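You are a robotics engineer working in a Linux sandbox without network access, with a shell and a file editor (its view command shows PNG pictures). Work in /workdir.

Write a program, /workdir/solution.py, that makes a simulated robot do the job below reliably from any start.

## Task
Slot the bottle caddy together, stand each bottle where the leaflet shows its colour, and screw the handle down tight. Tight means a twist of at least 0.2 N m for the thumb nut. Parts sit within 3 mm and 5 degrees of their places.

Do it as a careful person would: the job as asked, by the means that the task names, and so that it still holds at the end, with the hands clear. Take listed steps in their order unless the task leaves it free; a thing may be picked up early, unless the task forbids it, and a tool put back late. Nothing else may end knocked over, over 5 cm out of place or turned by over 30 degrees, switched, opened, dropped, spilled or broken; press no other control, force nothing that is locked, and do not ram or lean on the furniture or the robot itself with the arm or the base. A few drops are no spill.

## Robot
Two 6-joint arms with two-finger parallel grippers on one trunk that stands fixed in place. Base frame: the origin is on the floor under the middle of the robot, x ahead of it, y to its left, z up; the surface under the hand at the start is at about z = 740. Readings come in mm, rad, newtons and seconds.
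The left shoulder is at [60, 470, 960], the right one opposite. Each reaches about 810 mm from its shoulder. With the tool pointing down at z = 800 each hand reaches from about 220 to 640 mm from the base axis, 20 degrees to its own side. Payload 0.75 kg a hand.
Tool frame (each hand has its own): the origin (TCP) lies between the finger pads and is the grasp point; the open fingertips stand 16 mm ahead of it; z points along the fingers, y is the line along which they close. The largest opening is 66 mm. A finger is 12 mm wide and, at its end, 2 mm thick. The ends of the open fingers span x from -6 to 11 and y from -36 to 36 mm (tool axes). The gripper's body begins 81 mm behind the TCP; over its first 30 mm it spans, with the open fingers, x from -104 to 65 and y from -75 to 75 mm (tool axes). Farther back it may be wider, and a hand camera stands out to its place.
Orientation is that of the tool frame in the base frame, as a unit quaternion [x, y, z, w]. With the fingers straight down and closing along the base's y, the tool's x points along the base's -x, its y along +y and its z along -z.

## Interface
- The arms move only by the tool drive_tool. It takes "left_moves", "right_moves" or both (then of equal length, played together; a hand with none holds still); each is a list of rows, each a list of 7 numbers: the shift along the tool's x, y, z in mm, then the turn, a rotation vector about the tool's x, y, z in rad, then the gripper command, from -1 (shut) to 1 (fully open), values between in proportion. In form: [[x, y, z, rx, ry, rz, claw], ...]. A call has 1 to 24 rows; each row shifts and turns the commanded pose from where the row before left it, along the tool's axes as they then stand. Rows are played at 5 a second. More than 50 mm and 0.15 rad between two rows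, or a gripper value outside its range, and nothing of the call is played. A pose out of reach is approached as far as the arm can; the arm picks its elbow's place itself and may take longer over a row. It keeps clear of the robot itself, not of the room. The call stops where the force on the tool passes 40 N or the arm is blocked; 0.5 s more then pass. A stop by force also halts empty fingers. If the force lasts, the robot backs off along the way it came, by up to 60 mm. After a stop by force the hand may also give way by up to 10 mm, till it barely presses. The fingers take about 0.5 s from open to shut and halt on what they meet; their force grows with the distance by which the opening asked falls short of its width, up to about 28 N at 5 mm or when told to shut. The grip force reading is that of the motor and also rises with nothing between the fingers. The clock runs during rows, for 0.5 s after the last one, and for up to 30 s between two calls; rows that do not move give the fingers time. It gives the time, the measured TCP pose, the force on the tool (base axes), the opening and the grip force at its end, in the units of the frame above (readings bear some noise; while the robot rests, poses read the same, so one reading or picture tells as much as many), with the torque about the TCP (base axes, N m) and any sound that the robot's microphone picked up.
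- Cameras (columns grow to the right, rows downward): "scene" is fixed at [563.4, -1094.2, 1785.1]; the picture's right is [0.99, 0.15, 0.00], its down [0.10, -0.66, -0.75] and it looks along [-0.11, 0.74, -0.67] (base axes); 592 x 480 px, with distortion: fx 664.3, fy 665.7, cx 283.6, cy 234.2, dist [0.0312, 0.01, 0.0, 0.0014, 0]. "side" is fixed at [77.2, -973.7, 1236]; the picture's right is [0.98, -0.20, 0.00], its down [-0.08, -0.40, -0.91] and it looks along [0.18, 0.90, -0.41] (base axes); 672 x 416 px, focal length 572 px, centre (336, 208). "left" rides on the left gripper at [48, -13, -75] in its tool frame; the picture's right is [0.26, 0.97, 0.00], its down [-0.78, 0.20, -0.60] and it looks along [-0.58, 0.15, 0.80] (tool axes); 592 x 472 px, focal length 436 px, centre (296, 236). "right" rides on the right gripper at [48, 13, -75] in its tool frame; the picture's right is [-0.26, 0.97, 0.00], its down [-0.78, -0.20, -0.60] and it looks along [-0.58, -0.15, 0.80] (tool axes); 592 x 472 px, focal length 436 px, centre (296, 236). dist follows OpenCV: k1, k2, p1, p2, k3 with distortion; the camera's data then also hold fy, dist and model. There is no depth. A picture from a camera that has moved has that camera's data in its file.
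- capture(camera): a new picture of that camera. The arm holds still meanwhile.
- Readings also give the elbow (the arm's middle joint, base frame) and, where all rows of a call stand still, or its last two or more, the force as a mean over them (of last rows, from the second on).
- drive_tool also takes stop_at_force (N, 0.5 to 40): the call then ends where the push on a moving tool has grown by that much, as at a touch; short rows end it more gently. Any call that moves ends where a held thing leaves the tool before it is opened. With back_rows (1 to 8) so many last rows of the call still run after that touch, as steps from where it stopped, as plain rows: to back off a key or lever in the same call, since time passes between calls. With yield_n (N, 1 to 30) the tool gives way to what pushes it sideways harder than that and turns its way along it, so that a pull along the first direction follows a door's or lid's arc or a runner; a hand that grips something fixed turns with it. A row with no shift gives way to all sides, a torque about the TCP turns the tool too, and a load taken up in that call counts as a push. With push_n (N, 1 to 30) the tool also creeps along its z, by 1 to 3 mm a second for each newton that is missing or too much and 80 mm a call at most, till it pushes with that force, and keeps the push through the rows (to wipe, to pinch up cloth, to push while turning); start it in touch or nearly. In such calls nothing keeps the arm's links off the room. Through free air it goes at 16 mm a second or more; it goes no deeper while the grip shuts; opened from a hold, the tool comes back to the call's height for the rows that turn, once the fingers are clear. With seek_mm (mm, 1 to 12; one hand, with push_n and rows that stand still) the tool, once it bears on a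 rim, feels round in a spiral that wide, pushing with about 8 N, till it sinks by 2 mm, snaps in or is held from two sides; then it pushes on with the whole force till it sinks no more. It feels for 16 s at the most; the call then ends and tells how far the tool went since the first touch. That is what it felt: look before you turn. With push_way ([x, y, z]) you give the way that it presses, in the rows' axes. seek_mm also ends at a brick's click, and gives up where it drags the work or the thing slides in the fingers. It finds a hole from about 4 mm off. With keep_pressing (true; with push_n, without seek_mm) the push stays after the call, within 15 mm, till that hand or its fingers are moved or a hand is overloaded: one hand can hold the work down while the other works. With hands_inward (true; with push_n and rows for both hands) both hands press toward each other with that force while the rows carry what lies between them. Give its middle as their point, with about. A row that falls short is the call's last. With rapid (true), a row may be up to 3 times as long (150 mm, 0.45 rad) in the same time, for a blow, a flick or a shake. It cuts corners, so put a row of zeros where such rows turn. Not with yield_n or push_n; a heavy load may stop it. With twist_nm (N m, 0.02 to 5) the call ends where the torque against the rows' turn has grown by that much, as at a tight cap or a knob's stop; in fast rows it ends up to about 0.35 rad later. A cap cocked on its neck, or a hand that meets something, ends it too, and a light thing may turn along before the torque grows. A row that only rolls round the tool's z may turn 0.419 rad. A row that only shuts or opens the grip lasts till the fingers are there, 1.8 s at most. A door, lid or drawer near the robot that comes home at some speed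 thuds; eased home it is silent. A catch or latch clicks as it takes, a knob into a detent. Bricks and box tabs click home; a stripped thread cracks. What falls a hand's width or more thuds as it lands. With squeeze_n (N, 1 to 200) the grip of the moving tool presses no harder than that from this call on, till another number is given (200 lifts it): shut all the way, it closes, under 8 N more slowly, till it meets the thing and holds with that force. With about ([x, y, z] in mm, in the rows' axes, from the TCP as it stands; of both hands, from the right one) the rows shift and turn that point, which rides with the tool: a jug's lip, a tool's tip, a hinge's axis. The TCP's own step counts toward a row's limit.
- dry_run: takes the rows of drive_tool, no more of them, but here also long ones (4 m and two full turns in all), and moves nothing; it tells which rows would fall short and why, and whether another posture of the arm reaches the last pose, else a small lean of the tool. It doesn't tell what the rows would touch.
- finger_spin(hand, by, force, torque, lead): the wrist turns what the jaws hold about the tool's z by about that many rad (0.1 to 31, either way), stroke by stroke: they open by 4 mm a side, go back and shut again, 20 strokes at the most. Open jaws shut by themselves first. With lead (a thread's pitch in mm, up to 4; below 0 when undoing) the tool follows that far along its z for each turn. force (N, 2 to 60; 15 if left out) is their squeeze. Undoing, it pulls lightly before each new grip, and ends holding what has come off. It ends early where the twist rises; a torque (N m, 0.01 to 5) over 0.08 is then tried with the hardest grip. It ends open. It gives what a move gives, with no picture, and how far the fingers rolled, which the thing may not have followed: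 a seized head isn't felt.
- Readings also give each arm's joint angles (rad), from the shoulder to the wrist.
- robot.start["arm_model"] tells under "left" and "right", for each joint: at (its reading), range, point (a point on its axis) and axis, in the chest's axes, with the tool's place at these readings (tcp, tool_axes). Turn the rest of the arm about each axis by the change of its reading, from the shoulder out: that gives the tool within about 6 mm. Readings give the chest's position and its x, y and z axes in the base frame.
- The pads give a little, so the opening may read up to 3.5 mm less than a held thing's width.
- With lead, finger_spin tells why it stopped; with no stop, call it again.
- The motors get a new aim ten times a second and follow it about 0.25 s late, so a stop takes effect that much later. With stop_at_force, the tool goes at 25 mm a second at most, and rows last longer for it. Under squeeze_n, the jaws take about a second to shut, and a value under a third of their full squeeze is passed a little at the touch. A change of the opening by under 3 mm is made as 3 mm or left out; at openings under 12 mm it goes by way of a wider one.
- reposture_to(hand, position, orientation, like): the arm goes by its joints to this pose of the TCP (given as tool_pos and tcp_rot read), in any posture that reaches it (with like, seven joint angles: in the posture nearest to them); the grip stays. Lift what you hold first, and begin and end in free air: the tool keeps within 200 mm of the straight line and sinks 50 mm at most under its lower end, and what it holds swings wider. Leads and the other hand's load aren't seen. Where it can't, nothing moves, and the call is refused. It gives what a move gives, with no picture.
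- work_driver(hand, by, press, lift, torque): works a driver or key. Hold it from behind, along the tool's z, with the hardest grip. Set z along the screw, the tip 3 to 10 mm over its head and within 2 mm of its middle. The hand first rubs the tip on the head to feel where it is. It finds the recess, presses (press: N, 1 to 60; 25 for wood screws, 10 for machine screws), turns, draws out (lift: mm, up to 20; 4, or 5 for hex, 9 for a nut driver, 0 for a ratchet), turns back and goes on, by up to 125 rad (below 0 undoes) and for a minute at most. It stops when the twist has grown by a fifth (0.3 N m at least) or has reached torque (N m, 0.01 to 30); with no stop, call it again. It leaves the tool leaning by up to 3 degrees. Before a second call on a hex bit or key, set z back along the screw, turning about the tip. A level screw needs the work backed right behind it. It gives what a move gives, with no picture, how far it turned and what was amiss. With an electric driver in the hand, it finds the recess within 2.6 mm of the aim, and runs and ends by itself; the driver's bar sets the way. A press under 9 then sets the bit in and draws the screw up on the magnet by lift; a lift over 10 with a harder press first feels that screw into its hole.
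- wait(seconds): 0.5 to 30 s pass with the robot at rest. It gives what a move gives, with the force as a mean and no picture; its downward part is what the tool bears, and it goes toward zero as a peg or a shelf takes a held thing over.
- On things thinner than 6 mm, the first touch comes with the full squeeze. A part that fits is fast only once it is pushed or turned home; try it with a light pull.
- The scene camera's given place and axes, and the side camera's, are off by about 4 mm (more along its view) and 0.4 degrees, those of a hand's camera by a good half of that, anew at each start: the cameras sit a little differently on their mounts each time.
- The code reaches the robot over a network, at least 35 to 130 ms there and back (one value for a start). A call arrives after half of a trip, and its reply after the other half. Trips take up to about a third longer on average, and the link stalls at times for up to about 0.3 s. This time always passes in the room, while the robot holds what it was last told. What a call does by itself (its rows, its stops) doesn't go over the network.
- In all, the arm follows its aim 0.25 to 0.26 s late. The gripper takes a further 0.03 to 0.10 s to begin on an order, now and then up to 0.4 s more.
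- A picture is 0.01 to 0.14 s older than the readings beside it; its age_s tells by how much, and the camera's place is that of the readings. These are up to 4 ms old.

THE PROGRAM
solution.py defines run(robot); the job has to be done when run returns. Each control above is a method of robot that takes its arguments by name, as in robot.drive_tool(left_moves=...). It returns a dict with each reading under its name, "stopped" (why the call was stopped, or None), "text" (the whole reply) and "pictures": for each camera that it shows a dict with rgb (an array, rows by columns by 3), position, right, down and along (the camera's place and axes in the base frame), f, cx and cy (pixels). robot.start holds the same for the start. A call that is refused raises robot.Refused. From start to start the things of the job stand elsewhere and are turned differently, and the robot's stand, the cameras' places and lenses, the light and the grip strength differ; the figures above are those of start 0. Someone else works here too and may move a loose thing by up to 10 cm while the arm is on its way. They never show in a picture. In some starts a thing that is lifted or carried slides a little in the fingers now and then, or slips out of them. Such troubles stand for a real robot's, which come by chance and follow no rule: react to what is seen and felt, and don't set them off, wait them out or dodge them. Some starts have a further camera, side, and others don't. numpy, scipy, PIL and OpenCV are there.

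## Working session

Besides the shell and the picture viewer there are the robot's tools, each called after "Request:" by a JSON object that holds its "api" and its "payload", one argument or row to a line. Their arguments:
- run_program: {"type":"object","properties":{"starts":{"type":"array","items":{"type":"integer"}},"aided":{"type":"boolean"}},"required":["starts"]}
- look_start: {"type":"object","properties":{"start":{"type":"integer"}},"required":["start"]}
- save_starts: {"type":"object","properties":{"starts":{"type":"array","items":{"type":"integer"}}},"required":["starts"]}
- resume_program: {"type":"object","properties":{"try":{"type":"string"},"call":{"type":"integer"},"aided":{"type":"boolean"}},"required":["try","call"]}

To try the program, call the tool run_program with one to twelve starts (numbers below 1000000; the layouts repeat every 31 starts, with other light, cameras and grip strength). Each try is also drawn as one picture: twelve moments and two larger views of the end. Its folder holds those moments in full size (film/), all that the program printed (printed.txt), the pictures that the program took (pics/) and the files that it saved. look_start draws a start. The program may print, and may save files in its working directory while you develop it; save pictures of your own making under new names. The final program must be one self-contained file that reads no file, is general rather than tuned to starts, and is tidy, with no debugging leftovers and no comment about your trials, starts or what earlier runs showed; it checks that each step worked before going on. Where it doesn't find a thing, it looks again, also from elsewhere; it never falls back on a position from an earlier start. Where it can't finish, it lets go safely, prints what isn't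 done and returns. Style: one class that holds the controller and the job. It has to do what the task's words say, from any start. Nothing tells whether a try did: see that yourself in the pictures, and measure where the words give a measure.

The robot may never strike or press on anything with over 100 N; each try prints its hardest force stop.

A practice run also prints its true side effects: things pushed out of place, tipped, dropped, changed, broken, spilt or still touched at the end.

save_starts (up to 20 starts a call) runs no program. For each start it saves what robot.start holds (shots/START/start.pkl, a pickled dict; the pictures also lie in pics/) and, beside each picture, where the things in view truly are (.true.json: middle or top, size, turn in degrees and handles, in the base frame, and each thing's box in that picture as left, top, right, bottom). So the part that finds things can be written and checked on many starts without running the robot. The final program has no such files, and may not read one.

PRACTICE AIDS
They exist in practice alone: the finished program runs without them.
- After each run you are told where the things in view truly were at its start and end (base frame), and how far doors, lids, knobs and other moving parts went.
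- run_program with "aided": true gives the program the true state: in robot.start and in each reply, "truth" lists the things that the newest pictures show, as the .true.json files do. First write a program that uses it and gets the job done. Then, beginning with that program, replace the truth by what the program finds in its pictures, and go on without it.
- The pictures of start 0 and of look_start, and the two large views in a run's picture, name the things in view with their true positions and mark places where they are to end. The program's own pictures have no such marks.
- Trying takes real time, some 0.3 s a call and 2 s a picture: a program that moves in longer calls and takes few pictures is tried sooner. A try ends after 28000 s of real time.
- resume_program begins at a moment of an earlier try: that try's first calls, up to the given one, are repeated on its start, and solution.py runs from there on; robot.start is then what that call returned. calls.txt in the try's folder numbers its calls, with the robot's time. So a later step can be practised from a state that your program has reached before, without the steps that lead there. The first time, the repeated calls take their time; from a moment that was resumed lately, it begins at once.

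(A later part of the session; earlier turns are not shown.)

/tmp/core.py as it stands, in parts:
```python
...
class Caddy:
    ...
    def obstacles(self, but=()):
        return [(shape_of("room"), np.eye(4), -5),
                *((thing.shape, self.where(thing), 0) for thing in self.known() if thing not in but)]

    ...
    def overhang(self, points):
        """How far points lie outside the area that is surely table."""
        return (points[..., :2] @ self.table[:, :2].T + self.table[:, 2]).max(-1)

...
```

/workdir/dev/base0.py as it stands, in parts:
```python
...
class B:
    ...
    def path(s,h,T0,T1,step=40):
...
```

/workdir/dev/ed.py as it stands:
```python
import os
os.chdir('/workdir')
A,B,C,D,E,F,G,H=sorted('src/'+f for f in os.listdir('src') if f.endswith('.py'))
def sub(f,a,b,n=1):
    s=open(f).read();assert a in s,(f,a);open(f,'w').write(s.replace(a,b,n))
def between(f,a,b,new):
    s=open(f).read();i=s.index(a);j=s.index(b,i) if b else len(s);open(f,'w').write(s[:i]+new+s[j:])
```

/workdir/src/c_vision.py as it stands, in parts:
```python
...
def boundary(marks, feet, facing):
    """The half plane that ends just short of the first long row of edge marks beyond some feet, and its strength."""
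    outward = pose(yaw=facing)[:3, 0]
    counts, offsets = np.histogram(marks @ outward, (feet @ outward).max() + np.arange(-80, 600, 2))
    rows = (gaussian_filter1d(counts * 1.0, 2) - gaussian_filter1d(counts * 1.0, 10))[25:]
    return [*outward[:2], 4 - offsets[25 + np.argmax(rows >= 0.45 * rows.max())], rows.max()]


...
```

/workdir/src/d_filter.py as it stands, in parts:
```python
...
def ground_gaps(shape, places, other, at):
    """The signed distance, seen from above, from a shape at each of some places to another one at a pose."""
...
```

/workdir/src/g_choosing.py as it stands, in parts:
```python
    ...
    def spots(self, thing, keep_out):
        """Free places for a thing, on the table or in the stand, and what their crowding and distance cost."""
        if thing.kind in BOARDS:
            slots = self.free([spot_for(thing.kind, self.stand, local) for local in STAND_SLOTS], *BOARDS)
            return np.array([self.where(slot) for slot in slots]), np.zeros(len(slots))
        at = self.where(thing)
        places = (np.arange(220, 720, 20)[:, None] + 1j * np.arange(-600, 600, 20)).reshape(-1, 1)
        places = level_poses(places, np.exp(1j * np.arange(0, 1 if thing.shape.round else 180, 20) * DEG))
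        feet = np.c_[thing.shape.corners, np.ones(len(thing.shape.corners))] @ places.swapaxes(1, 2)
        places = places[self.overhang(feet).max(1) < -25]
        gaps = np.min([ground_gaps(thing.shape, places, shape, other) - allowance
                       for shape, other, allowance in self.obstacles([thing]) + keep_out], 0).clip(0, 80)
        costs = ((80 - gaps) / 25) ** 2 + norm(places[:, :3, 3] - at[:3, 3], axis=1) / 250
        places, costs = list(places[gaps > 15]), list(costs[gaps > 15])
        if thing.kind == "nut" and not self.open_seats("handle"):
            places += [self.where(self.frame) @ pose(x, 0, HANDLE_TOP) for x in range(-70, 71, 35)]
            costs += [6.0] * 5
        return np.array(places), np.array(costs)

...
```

View /workdir/view/a.png

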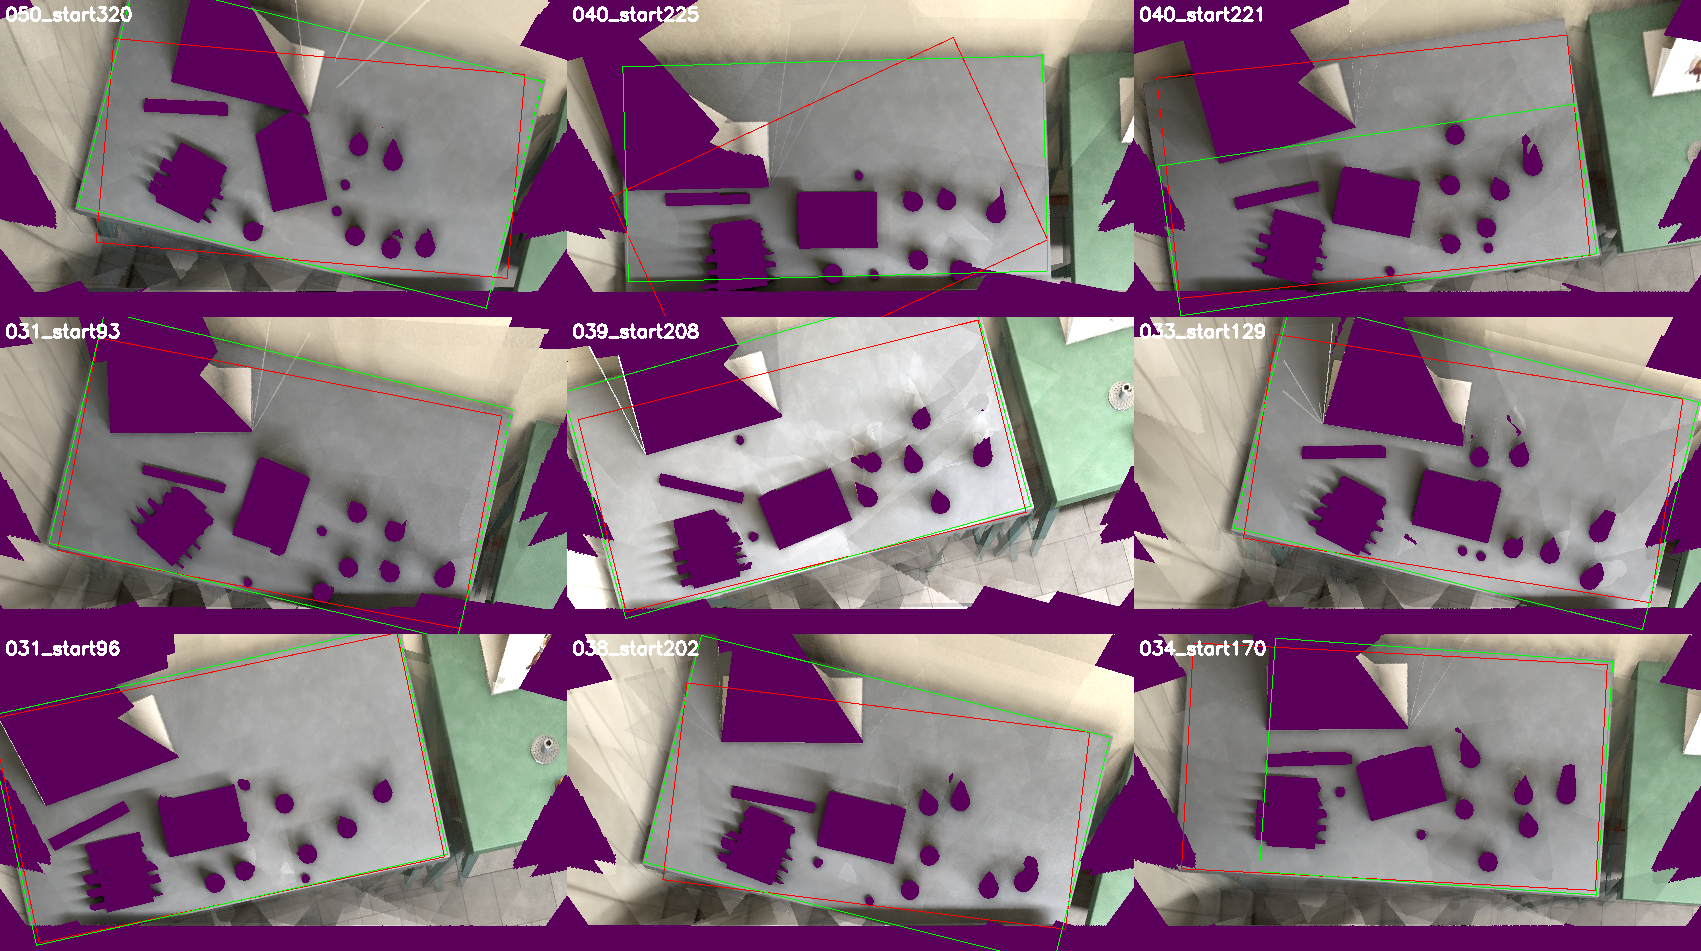

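```bash
cd /workdir && cat > /tmp/e.py <<'EOF'
from ed import *
sub(C,'4 - offsets[25','10 - offsets[25')
sub(G,'''        places = places[self.overhang(feet).max(1) < -25]
        gaps = np.min([ground_gaps(thing.shape, places, shape, other) - allowance
                       for shape, other, allowance in self.obstacles([thing]) + keep_out], 0).clip(0, 80)
''','''        gaps = [ground_gaps(thing.shape, places, shape, other) - allowance
                for shape, other, allowance in self.obstacles([thing]) + keep_out]
        gaps = np.min([*gaps, -10 - self.overhang(feet).max(1)], 0).clip(0, 80)
''')
EOF
cd dev && ./py /tmp/e.py; cd ..; for f in 613_left 618_left 626_left; do cat runs/049_start320/pics/$f.json; echo; done; python - <<'EOF'
import cv2, numpy as np
fs='609_left 610_right 613_left 614_right 618_left 626_left'.split()
ims=[]
for f in fs:
    im=cv2.rotate(cv2.imread(f'runs/049_start320/pics/{f}.png'),cv2.ROTATE_180); im=cv2.resize(im,None,fx=.9,fy=.9); cv2.putText(im,f,(5,20),0,.6,(0,255,255),2); ims.append(im)
cv2.imwrite('view/a.png',np.vstack([np.hstack(ims[i:i+3]) for i in (0,3)]))
EOF
sed -n 1,165p src/d_filter.py; grep -h "PICK handle" runs/0[345]*/log.txt | awk '{print $4,$5,$6,$7,$8,$9}' | sort -k2,2V | uniq | tail -22
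```

```text
{"position": [471.5, 241.4, 1018.1], "right": [0.9065, -0.3911, -0.1593], "down": [0.0275, -0.3219, 0.9464], "along": [-0.4214, -0.8622, -0.281], "f": 436.2, "cx": 296.0, "cy": 236.0, "age_s": 0.126}
{"position": [618.1, 382.7, 804.0], "right": [0.69, 0.7073, -0.1532], "down": [0.1718, 0.0454, 0.9841], "along": [0.7031, -0.7054, -0.0902], "f": 436.2, "cx": 296.0, "cy": 236.0, "age_s": 0.111}
{"position": [687.0, 335.6, 878.7], "right": [-0.6577, -0.7441, 0.1169], "down": [-0.7497, 0.6618, -0.0046], "along": [-0.074, -0.0906, -0.9931], "f": 436.2, "cx": 296.0, "cy": 236.0, "age_s": 0.12}
# ---------------------------------------------------------------- grips and reach

def handling(width, opening, weight, pinch, depth, shifts, leans, lift, entry, stops, relay=np.inf, back=55,
             axial=False):
    """How a kind of thing is handled.

    The fingers come from back along their axis, and meet it at the height pinch, depth ahead of the TCP.
    It leaves its place by lift, and comes to its seat from entry above. Each stop on the way down has a
    height and the error that is allowed there: sideways, but in height at the last.
    To pass it from hand to hand by way of the table costs relay. The fingers leave it upward, unless axial.
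    """
    return SimpleNamespace(**locals())


HANDLING = {
    "middle": handling(6, 18, 0.5, 45, 5, (0, -15, 15, -55, 55), (10, 20, 25, 30), 75, 190,
                       {162: 2, 143: 3, 73: 2, 53: 4, 0: 2.5}),
    "side": handling(6, 18, 0.5, 45, 5, (0, -15, 15, -55, 55, -75, 75), (10, 20, 28, 34, 40), 75, 120,
                     {96: 3, 76: 2, 53: 4, 0: 2.5}),
    "cross": handling(6, 18, 0.5, 45, 5, (-42, -34, -26, 26, 34, 42), (15, 23, 30, 38), 75, 110,
                      {70: 2, 50: 2.5, 20: 4, 0: 2.5}),
    **{kind: handling(29, 48, 3.7, 141, 0, (0,), (15, 25, 33, 45), 35, 155, {72: 3.5, 35: 4, 7: 1.3, 0: 4.5}, 15)
       for kind in BOTTLES},
    "handle": handling(24, 60, 0.5, 7.5, 11, (0, -25, 25, -50, 50), (10, 20, 30, 40), 35, 45,
                       {29: 1.5, 14: 4, 0: 2.5}, 60),
    "nut": handling(26, 48, 0.4, 9.5, 10.5, (0,), (15, 30, 45, 52), 35, 30, {7: 0.8, 0: 1.3}, 6),
    "frame": handling(12, 44, 0, 125, 0, (0,), (10, 20, 30, 40), 0, 0, {}, back=105, axial=True),
}
STAGES = (("middle", "side"), ("cross",), (*BOTTLES, "handle", "nut"))
RETREAT, ELBOW_ROOM = 35, 60
# The thread's pitch, and the last joint's angle at either end of a stroke.
PITCH, STROKE = 1.0, 2.7
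# Twists as read, the wrist's own friction included: of a nut that is down, of a tight one, and the one to aim at.
SNUG, TIGHT, FIRM = 0.14, 0.24, 0.32


def squared(kind, grip):
    """A grip after the pads have turned a thing that they met askew."""
    if kind in ROUND or abs(grip[0, 1]) < 0.1:
        return grip
    skew = wrap(np.arctan2(-grip[0, 1], grip[1, 1]), np.pi)
    return pose(grip[0, 3], 0, grip[2, 3], -skew) @ pose_of(grip[:3, :3], 0)


def tip_height(tool):
    return carry(tool, finger_shape(1).corners)[:, 2].min()


def grounded(tool):
    """A tool pose with the fingertips down on the table if they are near it, for the deepest hold on a low thing."""
    gap = tip_height(tool) - TABLE
    return raised(tool, -gap - 0.5) if gap < 6 else tool


@cache
def grips(kind):
    """Tool poses in a thing's frame, as taken and as held, their costs, and the turns that leave the thing as it is.

    Rough grips reach farther but only serve to move a thing on the table.
    """
    how, tools, chosen = HANDLING[kind], [], []
    angles = list(product(how.shifts, np.r_[0, how.leans, np.negative(how.leans)], [0]))
    if kind == "handle":
        angles += product((0, -35, 35, -70, 70), (-50, -40, -28, 28, 40, 50), (-45, -34, -23, -12, 12, 23, 34, 45))
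    for shift, lean, skew in angles:
        tool = (pose(shift, 0, how.pinch) @ pointing(skew * DEG, lean * DEG)
                @ pose(-4.5 * abs(np.sin(lean * DEG)), 0, -how.depth))
        tool = raised(tool, max(0, 2.5 - tip_height(tool)))
        if carry(tool, arm_shapes("left")[3].corners)[:, 2].min() > 8:
            tools, chosen = [*tools, tool], [*chosen, (shift, lean, skew)]
    limits = {"nut": (0, 0, 0), "handle": (50, 40, 45)}.get(kind, (np.inf, 40, 0))
    return SimpleNamespace(
        tools=np.array(tools), held=np.array([squared(kind, tool) for tool in tools]),
        costs=np.square(np.divide(chosen, (40, 22, 16))).sum(1), rough=(np.abs(chosen) > limits).any(1),
        turns=np.array([pose(yaw=yaw * DEG) for yaw in range(0, 360, 15 if kind in ROUND else 180)]))


def pinching(width):
    """How a thing of some width is gripped when it is turned any way."""
    return SimpleNamespace(width=width, opening=min(width + 16, OPENING), back=65, axial=True)


def stray_grips(kind, reaches=(22, 12, 8, 5)):
    """Grips from all four sides on a board or the handle, each with its cost and its way of handling."""
    shape, leans = shape_of(kind), (0, -20, 20, -40, 40, -60, 60)
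    section = np.array(list(product((-7, 0, 7), [0], (4, shape.high[2] - 4))))
    shifts = [x for x in range(-108, 109, 12) if depths(shape.planes, section + [x, 0, 0]).max() < 0]
    for depth, shift, lean, quarter, yaw in product(reaches, shifts, leans, range(4), (0, np.pi)):
        width, height = np.roll((shape.high - shape.low)[1:], quarter)
        if depth < height + 8:
            tool = pose(shift) @ pointing(yaw, lean * DEG) @ pose(-3, 0, depth / 2 - 16)
            tool = pose(*shape.middle, roll=quarter * np.pi / 2) @ raised(tool, height / 2 - depth - tip_height(tool))
            yield 30 / depth + (shift / 35) ** 2 + (lean / 22) ** 2, tool, pinching(width)


def strain(root, wrists):
    """What the stretch of an arm costs with its wrist at some places."""
    stretch = norm(wrists - root[:3, 3], axis=-1)
    return ((stretch - 540).clip(0) / 30) ** 2 + 3 * (stretch - 594).clip(0)


def overload(arm, kind, places, setting):
    """What it costs to take a bottle from some poses beyond where the arm can raise it, or to set it down there."""
    excess = (outreach(arm.root, places) - arm.reach).clip(0) * (kind in BOTTLES)
    return (excess / 12) ** 2 if setting else excess / 30


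def efforts(arm, kind, places, rise, setting):
    """The strain of holding a thing at each of some poses and higher by rise, with each grip and in each turn."""
    tools, places = grips(kind).held if setting else grips(kind).tools, np.reshape(places, (-1, 4, 4))
    wrists = np.einsum("nij,gtj->ngti", places[:, :3], grips(kind).turns @ tools[:, None] @ [0, 0, -HAND, 1],
                       optimize=True)
    return (strain(arm.root, wrists) + strain(arm.root, wrists + rise * UP)
            + overload(arm, kind, places, setting)[:, None, None])


def rearing(at, slide):
    """The poses of a fallen bottle as it is drawn along by slide, its neck raised, and tipped up over its heel."""
    heel = pose(*at[:2, 3], TABLE - 1, np.arctan2(at[1, 2], at[0, 2]))
    stages = [(0, 90), (0, 80), *((slide, angle) for angle in range(75, -1, -15))]
    poses = np.array([heel @ pose(shift, pitch=angle * DEG) @ pose(-28) for shift, angle in stages])
    return poses @ pose(yaw=heading(inv(poses[0]) @ at))


def awkwardness(q):
    """What a posture costs for being near the joints' limits."""
    room = np.minimum(q - JOINT_LOW, JOINT_HIGH - q)
    if room.min() < 0.01:
        return np.inf
    return (((0.35 - np.delete(room, 2)).clip(0) / 0.15) ** 2).sum() + 0.05 * q[3:] @ q[3:]


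def tightness(gap):
    return (max(25 - gap, 0) / 9) ** 2 + 7 * max(5 - gap, 0) if gap > 0.5 else np.inf


def crampedness(kind, at, obstacles):
    """What each grip and turn costs for the room that an open hand has with a thing at a pose."""
    return np.array([[tightness(clearance(hand_parts("left", at @ turn @ grip, HANDLING[kind].opening), obstacles, 25))
                      for turn in grips(kind).turns] for grip in grips(kind).held])


def passing(*holds):
    """What the room between two hands costs as they come to a thing and leave it, each with its grip and handling."""
    gap = 25
    for ((hand, grip, how), (other, its_grip, its_how)), part in product(permutations(holds), (0.3, 0.6, 1, 0)):
        if gap > 0:
            still = [(shape, at, 8 + 14 * part) for shape, at in hand_parts(other, its_grip, its_how.opening)]
            gap = clearance(hand_parts(hand, grip @ pose(z=-part * how.back), how.opening), still, gap)
    return tightness(gap)


def seat_for(kind, parent, local, entry, stops):
    """A place to put a thing, with the cost of each grip there."""
    return SimpleNamespace(kind=kind, parent=parent, local=local, entry=entry, stops=list(stops.items()),
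                           costs=grips(kind).costs[:, None], thing=None)


def spot_for(kind, parent, local):
    """A place outside the caddy to put a thing."""
    stops = {24: 1.5, 6: 4, 0: 3} if kind in BOARDS else {12: 8, 0: 8}
    return seat_for(kind, parent, local, HANDLING[kind].lift, stops)


# ---------------------------------------------------------------- dragging the frame
left lean28 cost4 at[558.1 320.1] 
left lean28 cost4 at[560.7 315.2] 
left lean28 cost5 at[599.2 250.6] 
left lean28 cost6 at[519.3 295.9] 
left lean28 cost7 at[554. 135.7] 
left lean28 cost9 at[672.2 324.9] 
left lean30 cost4 at[622.3 281. ]
left lean30 cost5 at[531.6 446.8] 
left lean30 cost6 at[556.1 400.2] 
left lean30 cost9 at[613.6 164.2] 
left lean40 cost10 at[712.2 280.8] 
left lean40 cost12 at[657.5 254.9] 
left lean40 cost12 at[689.5 280. ]
left lean40 cost13 at[658.2 257.1] 
left lean40 cost13 at[680.5 288.9] 
left lean40 cost13 at[690. 426.8] 
left lean40 cost6 at[640.2 461.6] 
left lean40 cost6 at[661.5 460.1] 
left lean40 cost7 at[619.9 419.4] 
left lean40 cost9 at[519.8 397.8] 
left lean40 cost9 at[640.6 218.2] 
left lean50 cost22 at[724. 292.8] 
```

View /workdir/view/a.png

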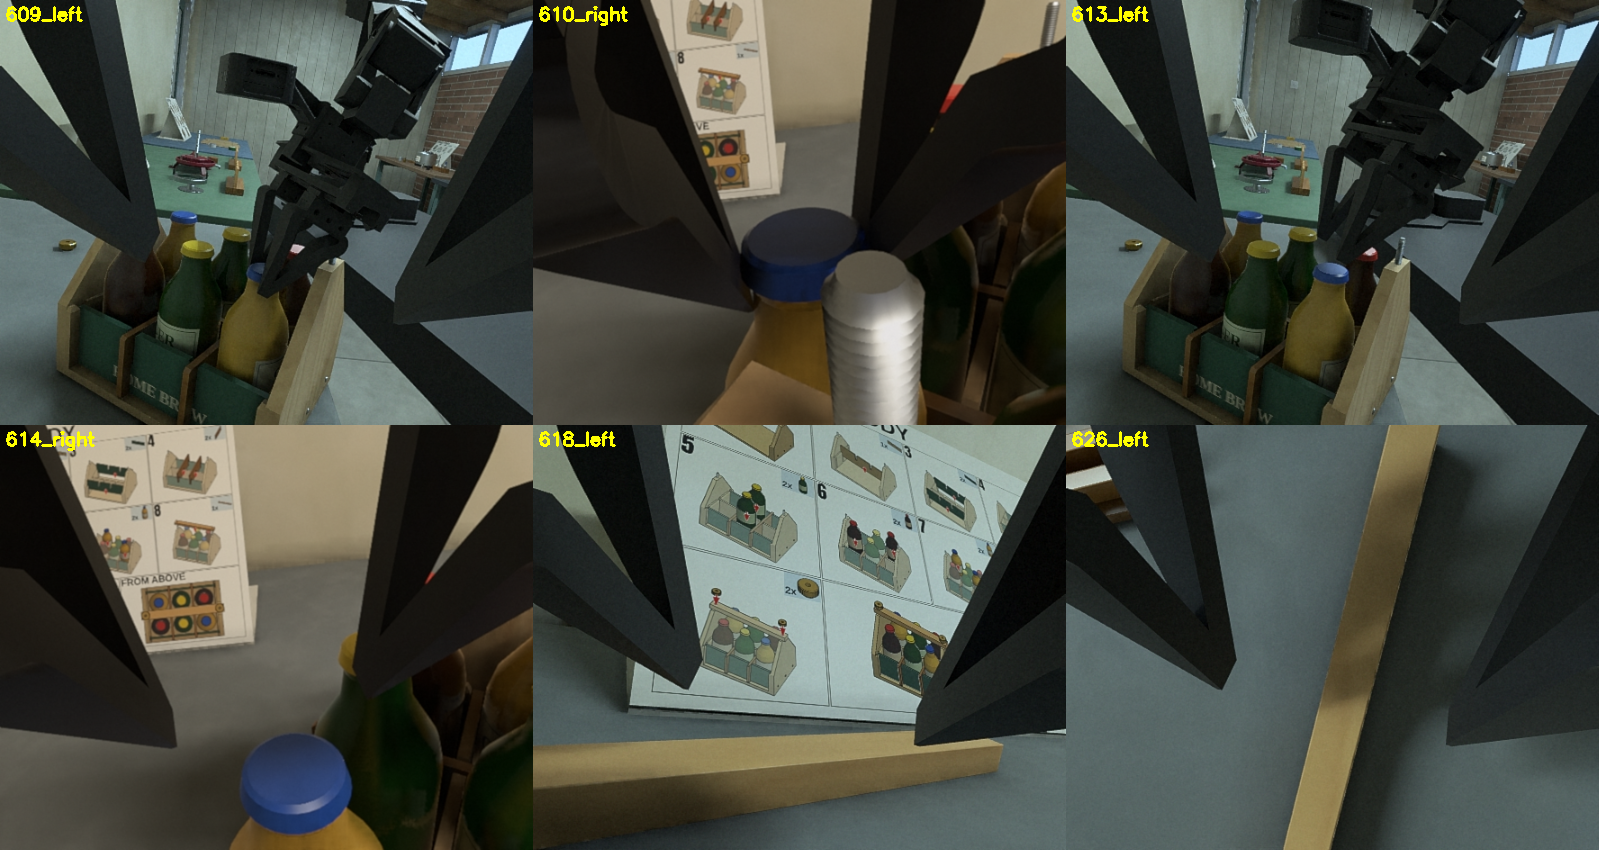

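```bash
cd /workdir && sed -n 31,190p src/g_choosing.py; cat dev/res.py; cat dev/m_drop.py | head -50
```

```text
    def ease(self, kind, places, seat=None):
        """The least cost, for each hand and grip, of taking a thing from some poses or of seating it there."""
        rise, costs = (seat.entry, seat.costs) if seat else (HANDLING[kind].lift, 0)
        return np.stack([(efforts(self.arms[hand], kind, places, rise, seat is not None) + costs).min(2)
                         for hand in HANDS], 1)

    def stance(self, hand, how, tool, leaving, free, obstacles, limit):
        """The cost, up to limit, of a tool pose, of one with the fingers free, and of some with the thing held."""
        root = self.arms[hand].root
        stages = [(tool, how.opening), (free, how.opening), *((at, how.width) for at in leaving)]
        postures = [inverse(root, at) for at, _ in stages]
        wrists = np.array([tool, stages[-1][0]]) @ [0, 0, -HAND, 1]
        cost, gap = strain(root, wrists[:, :3]).sum() + max(map(awkwardness, postures)), 25
        cost += sum(4 for side, snag in self.snags if side == hand and stride(snag, tool) < 100)
        for q, (_, width) in zip(postures, stages):
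            if cost + tightness(gap) < limit:
                gap = self.room(hand, q, obstacles, gap, width)
        return cost + tightness(gap)

    def way_off(self, hand, thing):
        """The cost of the best way for a thing to leave its place, and the shifts along it.

        A bottle that stands too far out to be raised is first drawn in, just above the table.
        """
        how, arm, at, options = HANDLING[thing.kind], self.arms[hand], self.where(thing), []
        lift, out = how.entry if thing.parent is self.frame else how.lift, (at - arm.root)[:2, 3]
        if thing.kind not in BOTTLES or thing.parent or norm(out) < arm.reach - 2:
            return 0, np.array([pose(z=lift / 2), pose(z=lift)])
        for swing in (0, -5, 5, -10, 10):
            inward = pose(yaw=swing * DEG)[:2, :2] @ unit(out) * (arm.reach - 12) - out
            shifts = np.array([*(pose(*part * inward, 14) for part in (0.1, 0.4, 0.7, 1)), pose(*inward, lift)])
            room = clearance([(shape_of(thing.kind), place) for place in shifts[1:] @ at], self.obstacles([thing]), 25)
            options.append((abs(swing) / 3 + tightness(room), shifts))
            if room >= 25:
                break
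        return min(options, key=lambda option: option[0])

    def ways(self, hand, thing, grip, seat, limit, since=None, spare=0.0):
        """The costs, under limit, and turns in which to take a thing or to put it in a seat, the best first.

        Those are left out that cost more than spare over the best; rolling the wrist from the pose since costs too.
        """
        at, arm, kind = self.where(seat or thing), self.arms[hand], thing.kind
        ways, turns, obstacles, held = [], grips(kind).turns, self.obstacles([thing]), squared(kind, grip)
        tools = at @ turns @ (held if seat else grip)
        toll, shifts = (0, [pose(z=seat.entry / 2), pose(z=seat.entry)]) if seat else self.way_off(hand, thing)
        extras = np.full(len(tools), np.inf if lies(at) else toll + overload(arm, kind, at, seat is not None))
        if since is not None:
            extras += [0.15 * (inverse(arm.root, tool)[5] - inverse(arm.root, since)[5]) ** 2 for tool in tools]
        bounds = extras + strain(arm.root, (tools @ [0, 0, -HAND, 1])[:, :3])
        for index in np.argsort(bounds):
            if bounds[index] < limit:
                tool, extra = tools[index], extras[index]
                free = raised(tool, RETREAT) if seat else tool @ pose(z=-HANDLING[kind].back)
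                cost = extra + self.stance(hand, HANDLING[kind], tool, shifts @ tool, free, obstacles, limit - extra)
                if cost < limit and not seat and held is not grip:
                    cost += (10 - clearance([(shape_of(kind), tool @ inv(held))], obstacles, 10)) / 4
                if cost < limit:
                    ways.append((cost, turns[index]))
                    limit = min(limit, cost - 0.1 + spare)
        return sorted(ways, key=lambda way: way[0])

    def taking(self, thing):
        """What it costs to take a thing from among the others, for each hand and grip."""
        return np.array([[min((cost for cost, _ in self.ways(hand, thing, grip, None, 25)), default=np.inf)
                          for grip in grips(thing.kind).tools] for hand in HANDS])

    def choose(self, things, seat, limit=45.0):
        """The best thing, hand and grip for a seat, or None."""
        kind, best, options = seat.kind, None, []
        costs, there = grips(kind).costs, self.ease(kind, self.where(seat), seat)[0]
        for thing in things:
            bounds = there + self.ease(kind, self.where(thing))[0]
            options += [(bound, thing, *index) for index, bound in np.ndenumerate(bounds)]
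        for bound, thing, side, index in sorted(options, key=lambda option: option[0]):
            if bound >= limit:
                break
            hand, grip = HANDS[side], grips(kind).tools[index]
            for taking, turn in self.ways(hand, thing, grip, None, limit - there[side, index])[:1]:
                since = self.where(thing) @ turn @ grip
                for setting, _ in self.ways(hand, thing, grip, seat, limit - costs[index] - taking, since)[:1]:
                    limit = costs[index] + taking + setting
                    best = SimpleNamespace(thing=thing, hand=hand, grip=turn @ grip, cost=limit)
        return best

    def choose_rearing(self, thing, limit=60.0):
        """The best hand, tool poses and end pose, in a fallen bottle's own axes, for standing it up, if any."""
        how, at, best = HANDLING[thing.kind], self.where(thing), (None, None, None)
        obstacles = self.obstacles([thing])
        walls = [(shape_of("table"), np.eye(4), -4), *obstacles]
        for slide in (0, 30, 60, 100):
            poses = rearing(at, slide)
            room = clearance([(thing.shape, place) for place in poses[2:]], obstacles, 25)
            base = slide / 20 + min(tightness(room), 30) + max(self.overhang(poses[-1, :3, 3]) + 30, 0) / 5
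            for hand, spin, first, last in product(HANDS, range(0, 360, 15), (-120, -90, -60, 60, 90, 120),
                                                   (0, -25, 25)):
                leans = np.interp(range(len(poses)), (2, len(poses) - 1), (first, last)) * DEG
                tools = poses @ [pose(z=how.pinch) @ pointing(spin * DEG, lean) @ pose(-2) for lean in leans]
                rolled = np.ptp([inverse(self.arms[hand].root, tool)[5] for tool in tools[::3]])
                cost = base + 20 * tools[0, 2, 1] ** 2 + 2 * rolled ** 2
                for tool, leaving in ((tools[0], []), (tools[-1], list(tools[2:-1]))):
                    if cost < limit:
                        free = tool @ pose(z=-how.back)
                        cost += self.stance(hand, how, tool, leaving, free, walls, limit - cost)
                if cost < limit:
                    best, limit = (hand, inv(at) @ tools, inv(at) @ poses[-1]), cost
        return best

    def choose_stray_grip(self, thing, limit=60.0):
        """The best hand, grip and way of handling for a board or the handle that has gone astray, if any."""
        at, best = self.where(thing), (None, None, None)
        walls = [(shape_of("table"), np.eye(4), 0), *self.obstacles([thing])]
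        for (cost, grip, how), hand in product(stray_grips(thing.kind), HANDS):
            tool = at @ grip
            if cost < limit and tool[2, 2] < -0.5 and tip_height(tool) > TABLE - 1:
                leaving, free = [raised(tool, height) for height in (25, 50, 75)], tool @ pose(z=-how.back)
                cost += self.stance(hand, how, tool, leaving, free, walls, limit - cost)
                if cost < limit:
                    best, limit = (hand, grip, how), cost
        return best

    def seating_grips(self, hand, thing, seat):
        """The grips with which a hand can put a thing in a seat, each after its cost, the best first."""
        choice = grips(thing.kind)
        options = [(base + cost, turn @ grip) for base, grip in zip(choice.costs, choice.held)
                   for cost, _ in self.ways(hand, thing, grip, seat, 45)[:1] for turn in choice.turns]
        return sorted(options, key=lambda option: option[0])

    def choose_meeting(self, giver, seat, limit=120.0):
        """The best pose in the air for passing a held thing to the other hand, and that hand's grip, if any.

        That hand is either to put the thing in a seat or to return it for a grip with which this one can.
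        """
        taker, thing, best = OTHER[giver], self.arms[giver].held, (None, None)
        how, held, obstacles = pinching(HANDLING[thing.kind].width), inv(thing.local), self.obstacles([thing])
        giving, direct = (giver, held, self.arms[giver].how), self.seating_grips(taker, thing, seat)
        onward = self.seating_grips(giver, thing, seat) or [(cost + 20, grip) for cost, grip in direct]
        options = [(cost + passing(giving, (taker, grip, how)), grip) for cost, grip in direct]
        for cost, grip, each in stray_grips(thing.kind, (22, 12) if thing.kind == "handle" else (22,)):
            cost += 10 + passing(giving, (taker, grip, how)) if each.width == how.width else np.inf
            if cost < limit and onward:
                cost += min(more + passing((taker, grip, how), (giver, last, how)) for more, last in onward[:24])
                options.append((cost, grip))
        for base, grip in sorted(options, key=lambda option: option[0]):
            if base >= limit - 8:
                break
            ways = [(held + grip)[:3, 2], ((held - grip) @ [0, 0, -HAND, 1])[:3]]
            between = Rotation.align_vectors([-UP, [0, SIDE[giver], 0]], unit(np.array(ways)))[0].as_matrix()
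            for x, z, yaw, lean in product((340, 420), (1000, 1070), (0, -25, 25), (0, 25)):
                at = pose(x, 0, z, yaw * DEG, -lean * DEG) @ pose_of(between, 0) @ pose(*-thing.shape.middle)
                cost = base + tightness(clearance([(thing.shape, at)], obstacles) - 25)
                for hand, tool, each in (giving, (taker, grip, how)):
                    if cost < limit:
                        free = at @ tool @ pose(z=-each.back)
                        cost += self.stance(hand, each, at @ tool, [], free, obstacles, limit - cost)
                if cost < limit:
                    best, limit = (at, grip), cost
        return best

"""res.py run (lookindex|statefile) main.py|code : builds solution.py that resumes from a frozen state"""
import sys,glob,pickle,base64,zlib,subprocess,os
d=glob.glob(f'/workdir/runs/{sys.argv[1]}*')[0];f=open(d+'/looks.pkl','rb');start=pickle.load(f)
if sys.argv[2].isdigit():
    for i in range(int(sys.argv[2])+1): l=pickle.load(f)
    state,call=l['state'],l['call']-1
else:
    n=glob.glob(d+f'/state_{sys.argv[2]}*')[0];state=open(n,'rb').read();call=int(os.path.basename(n).split('_')[1])
code=open(sys.argv[3]).read() if sys.argv[3].endswith('.py') else 'def GO(c):\n    '+sys.argv[3].replace('\\n','\n    ')
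start.pop('truth',None)
open('/workdir/dev/m_res.py','w').write(f"RESUME=({base64.b64encode(pickle.dumps(start))!r},{base64.b64encode(state)!r},{call})\n{code}\nMAIN=GO\n")
subprocess.run(['python','/workdir/dev/mk.py','dbg.py','m_res.py']);print('resume',os.path.basename(d),'call',call)
RNG = np.random.default_rng(0)
def drop_on_way(c, hand, seat, part):
    arm = c.arms[hand]; thing = arm.held
    turn = (c.ways(hand, thing, inv(thing.local), seat, 90, c.tool(hand), 8) or [(0, np.eye(4))])[0][1]
    goal = inverse(arm.root, raised(c.where(seat) @ turn @ inv(thing.local), seat.entry))
    path = c.route(hand, goal, 22) or c.route(hand, goal, 10)
    if path:
        qs = [a + p * (b - a) for a, b in zip(path, path[1:]) for p in eased(c.span(hand, a, b) / 28)]
        c.follow(hand, qs[:max(1, int(part * len(qs)))])
    print('DROP', thing.kind, f'{part:.2f}', c.where(thing)[:3, 3]); c.say('DROP', thing.kind)
    c.set_claw(hand, HANDLING[thing.kind].width + 14); c.set_claw(hand, 0); c.check_load(hand)
DROPPED = set()
STAGES = (("middle", "side"), ("cross",), ("handle",))
def approach(c, hand, seat):
    thing = c.arms[hand].held
    if seat.parent is c.frame and thing.slot not in DROPPED:
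        DROPPED.add(thing.slot); drop_on_way(c, hand, seat, np.random.default_rng(c.robot.n).uniform(0.1, 0.7))
    return Caddy.approach(c, hand, seat)
def assemble(c):
    Caddy.assemble(c)
    for seat in c.open_seats(*ROUND): seat.kind = 'none'
Debug.approach, Debug.assemble = approach, assemble
TROUBLES = []
def attempt(c, step, *a):
    try: step(*a)
    except (RuntimeError, c.robot.Refused) as e:
        if 'slipped' not in str(e): print('Trouble:', e); TROUBLES.append(e)
        if len(TROUBLES) >= 3:
            for seat in c.seats: seat.kind = 'none'
        return False
    return True
Debug.attempt = attempt
```

```bash
cd /workdir && sed -n 1,92p src/f_motion.py && sed -n 173,195p src/f_motion.py
```

```text
    # ------------------------------------------------------------ moving

    def drive(self, hand, aims, turn=0.147, **options):
        """Plays commanded poses as rows, and tells whether all of them were played."""
        arm, rows = self.arms[hand], []
        for aim in aims:
            step = step_between(arm.aim, aim)
            for left in range(int(max(norm(step[:3]) / 49, norm(step[3:]) / turn)) + 1, 0, -1):
                step = step_between(arm.aim, aim) / left
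                step = np.r_[step[:3].round(1), step[3:].round(4)]
                arm.aim = arm.aim @ step_pose(step)
                rows.append([*step.tolist(), arm.claw])
        for first in range(0, len(rows), 24):
            self.reading = self.robot.drive_tool(**{f"{hand}_moves": rows[first:first + 24]}, **options)
            if self.reading["stopped"] or "out of reach" in self.reading["text"]:
                self.synchronise(hand)
                self.check_load(hand)
                return False
        return True

    def load(self, hand):
        return HANDLING[self.arms[hand].held.kind].weight if self.arms[hand].held else 0.0

    def presses(self, hand):
        return norm(self.reading[f"{hand}_contact_force"]) > 10

    def synchronise(self, hand):
        """Makes the commanded pose known where it is in doubt, by sending the arm to where it is."""
        arm, q = self.arms[hand], self.joints(hand)
        aim = forward(shoulder(hand), q - arm.lag + lead(q, 0, load=self.load(hand)))
        arm.aim, arm.goal, arm.way, arm.synced = forward(shoulder(hand), q), q, np.zeros(6), False
        with suppress(self.robot.Refused):
            self.reading = self.robot.reposture_to(
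                hand=hand, position=aim[:3, 3].tolist(), like=list(self.reading[f"{hand}_joint angles"]),
                orientation=Rotation.from_matrix(aim[:3, :3]).as_quat().tolist())
            arm.aim, arm.synced = aim, True

    def follow(self, hand, path, push=None, **options):
        """Leads an arm along true joint angles, allowing for sag and friction, and tells whether it got there.

        With push, the force that the tool is to exert, the move is taken to be in contact.
        """
        arm, aims = self.arms[hand], []
        arm.came_from = self.joints(hand)
        for q in path:
            q = q - self.error(hand, q)
            arm.way, arm.goal = np.clip(arm.way + (q - arm.goal) / 0.003, -1, 1), q
            ahead = lead(q, arm.way, np.zeros(3) if push is None else push, self.load(hand))
            aims.append(forward(shoulder(hand), q + ahead + arm.way * arm.stick - arm.lag))
        done = self.drive(hand, aims + aims[-1:], **options)
        if done and push is None:
            if (arm.held or self.presses(hand)) and norm((forward(arm.root, path[-1]) - self.tool(hand))[:3, 3]) > 15:
                self.synchronise(hand)
                return False
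            self.trim(hand)
        return done

    def trim(self, hand):
        """Learns the sag and the friction of the joints that were being pulled along when an arm came to rest."""
        arm, q = self.arms[hand], self.joints(hand)
        pulled = (np.abs(arm.way) > 0.9) & (((q - arm.came_from) * arm.way > 0.003) | ((arm.goal - q) * arm.way > 0))
        change = (q - arm.goal) * pulled * (0.45 if np.abs(q - arm.came_from).max() < 0.4 else 0.2)
        change *= not self.presses(hand)
        arm.lag = np.clip(arm.lag + 0.6 * change, -0.04, 0.04)
        arm.stick = np.clip(arm.stick - 0.4 * change * arm.way, -0.008, 0.012)
        arm.goal = q

    def move(self, hand, targets, step=15.0, push=None, **options):
        """Takes the tool along straight lines to a pose or through several, by about step in each row."""
        arm = self.arms[hand]
        poses = [self.tool(hand, arm.goal), *np.reshape(targets, (-1, 4, 4))]
        marks = np.cumsum([0, *(stride(*pair) + 1e-6 for pair in zip(poses, poses[1:]))])
        parts = np.interp(eased(marks[-1] / step) * marks[-1], marks, range(len(poses))).clip(0, len(poses) - 1.000001)
        path = [blend(*poses[int(part):int(part) + 2], part % 1) for part in parts]
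        return self.follow(hand, [inverse(arm.root, tool) for tool in path], push, **options)

    def roll(self, hand, angle, step=0.4, **options):
        """Turns the last joint alone to an angle, by about step in each row, and tells whether it got there."""
        arm = self.arms[hand]
        aims = [arm.aim @ pose(yaw=part * (angle - arm.goal[5])) for part in eased(abs(angle - arm.goal[5]) / step)]
        done = self.drive(hand, aims, 0.41, **options)
        if done:
            arm.goal = np.r_[self.joints(hand)[:5], angle]
        return done

    def set_claw(self, hand, width):
        arm, claw = self.arms[hand], 2 * width / OPENING - 1
        if arm.claw != claw:
            arm.claw = claw
            self.drive(hand, [arm.aim] * 2)

    def try_travel(self, hand, target):
        """Takes the tool to a pose through free air, and tells whether there is a way."""
        arm = self.arms[hand]
        if not arm.synced:
            self.synchronise(hand)
        goal = inverse(arm.root, target)
        path = self.route(hand, goal, 22) or self.route(hand, goal, 10) or []
        for first, second in zip(path, path[1:]):
            arm.way_out = None
            parts = eased(self.span(hand, first, second) / (18 if self.load(hand) > 1 else 28 if arm.held else 42))
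            if not self.follow(hand, [first + part * (second - first) for part in parts]):
                raise RuntimeError(f"the {hand} arm was stopped on its way")
        return bool(path)

    def travel(self, hand, target):
        if not self.try_travel(hand, target):
            raise RuntimeError(f"the {hand} arm finds no clear way")

    def rest(self, hand):
        target = pose(250, 450 * SIDE[hand], 1100) @ pointing(0)
        if not self.arms[hand].held and norm(step_between(self.tool(hand), target) * IN_MM) > 40:
            self.try_travel(hand, target)
```

```bash
cd /workdir && ls runs/049_start317/pics | grep png | awk -F_ '$1>520' | sed 's/.png//; s/_left/l/; s/_right/r/' | tr '\n' ' ' && python - <<'EOF'
import cv2, numpy as np, glob, os
fs=[f for f in sorted(glob.glob('runs/049_start317/pics/*.png')) if 560<int(os.path.basename(f)[:3])<760]
fs=fs[::max(1,len(fs)//30)|1][:35]
ims=[]
for f in fs:
    im=cv2.rotate(cv2.imread(f),cv2.ROTATE_180); im=cv2.resize(im,None,fx=.4,fy=.4); cv2.putText(im,os.path.basename(f)[:5],(5,20),0,.6,(0,255,255),2); ims.append(im)
while len(ims)%7: ims.append(ims[0]*0)
cv2.imwrite('view/a.png',np.vstack([np.hstack(ims[i:i+7]) for i in range(0,len(ims),7)]))
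EOF
```

```text
522l 523r 525l 526r 528l 529r 532l 533r 537l 538r 541l 542r 544l 545r 548l 549r 553l 554r 556l 557r 559l 560r 563l 564r 568l 569r 571l 572r 575l 576r 581r 585r 589l 590r 592l 593r 595l 596r 598l 599r 601l 602r 604l 605r 607l 608r 612l 613r 616r 620r 625l 626r 628l 629r 631l 632r 634l 635r 637l 638r 642l 643r 647l 648r 650l 651r 653l 654r 657l 658r 662l 663r 665l 666r 669l 670r 674l 675r 677l 678r 680l 681r 683l 684r 688l 689r 695l 699l 704r 705l 707r 708l 710r 711l 713r 714l 716r 717l 719r 720l 722r 723l 726r 727l 733l 737l 741l 743l 746l 750r 754r 758l 759r 761l 762r 765l 766r 772r 779r 786r 793r 801r 808r 815r 823r 839r 844l 848l 853r 854l 856r 857l 859r 860l 862r 863l 865r 866l 872l 880l 887l 894l 901l 908l 916l 924l 931l 
```

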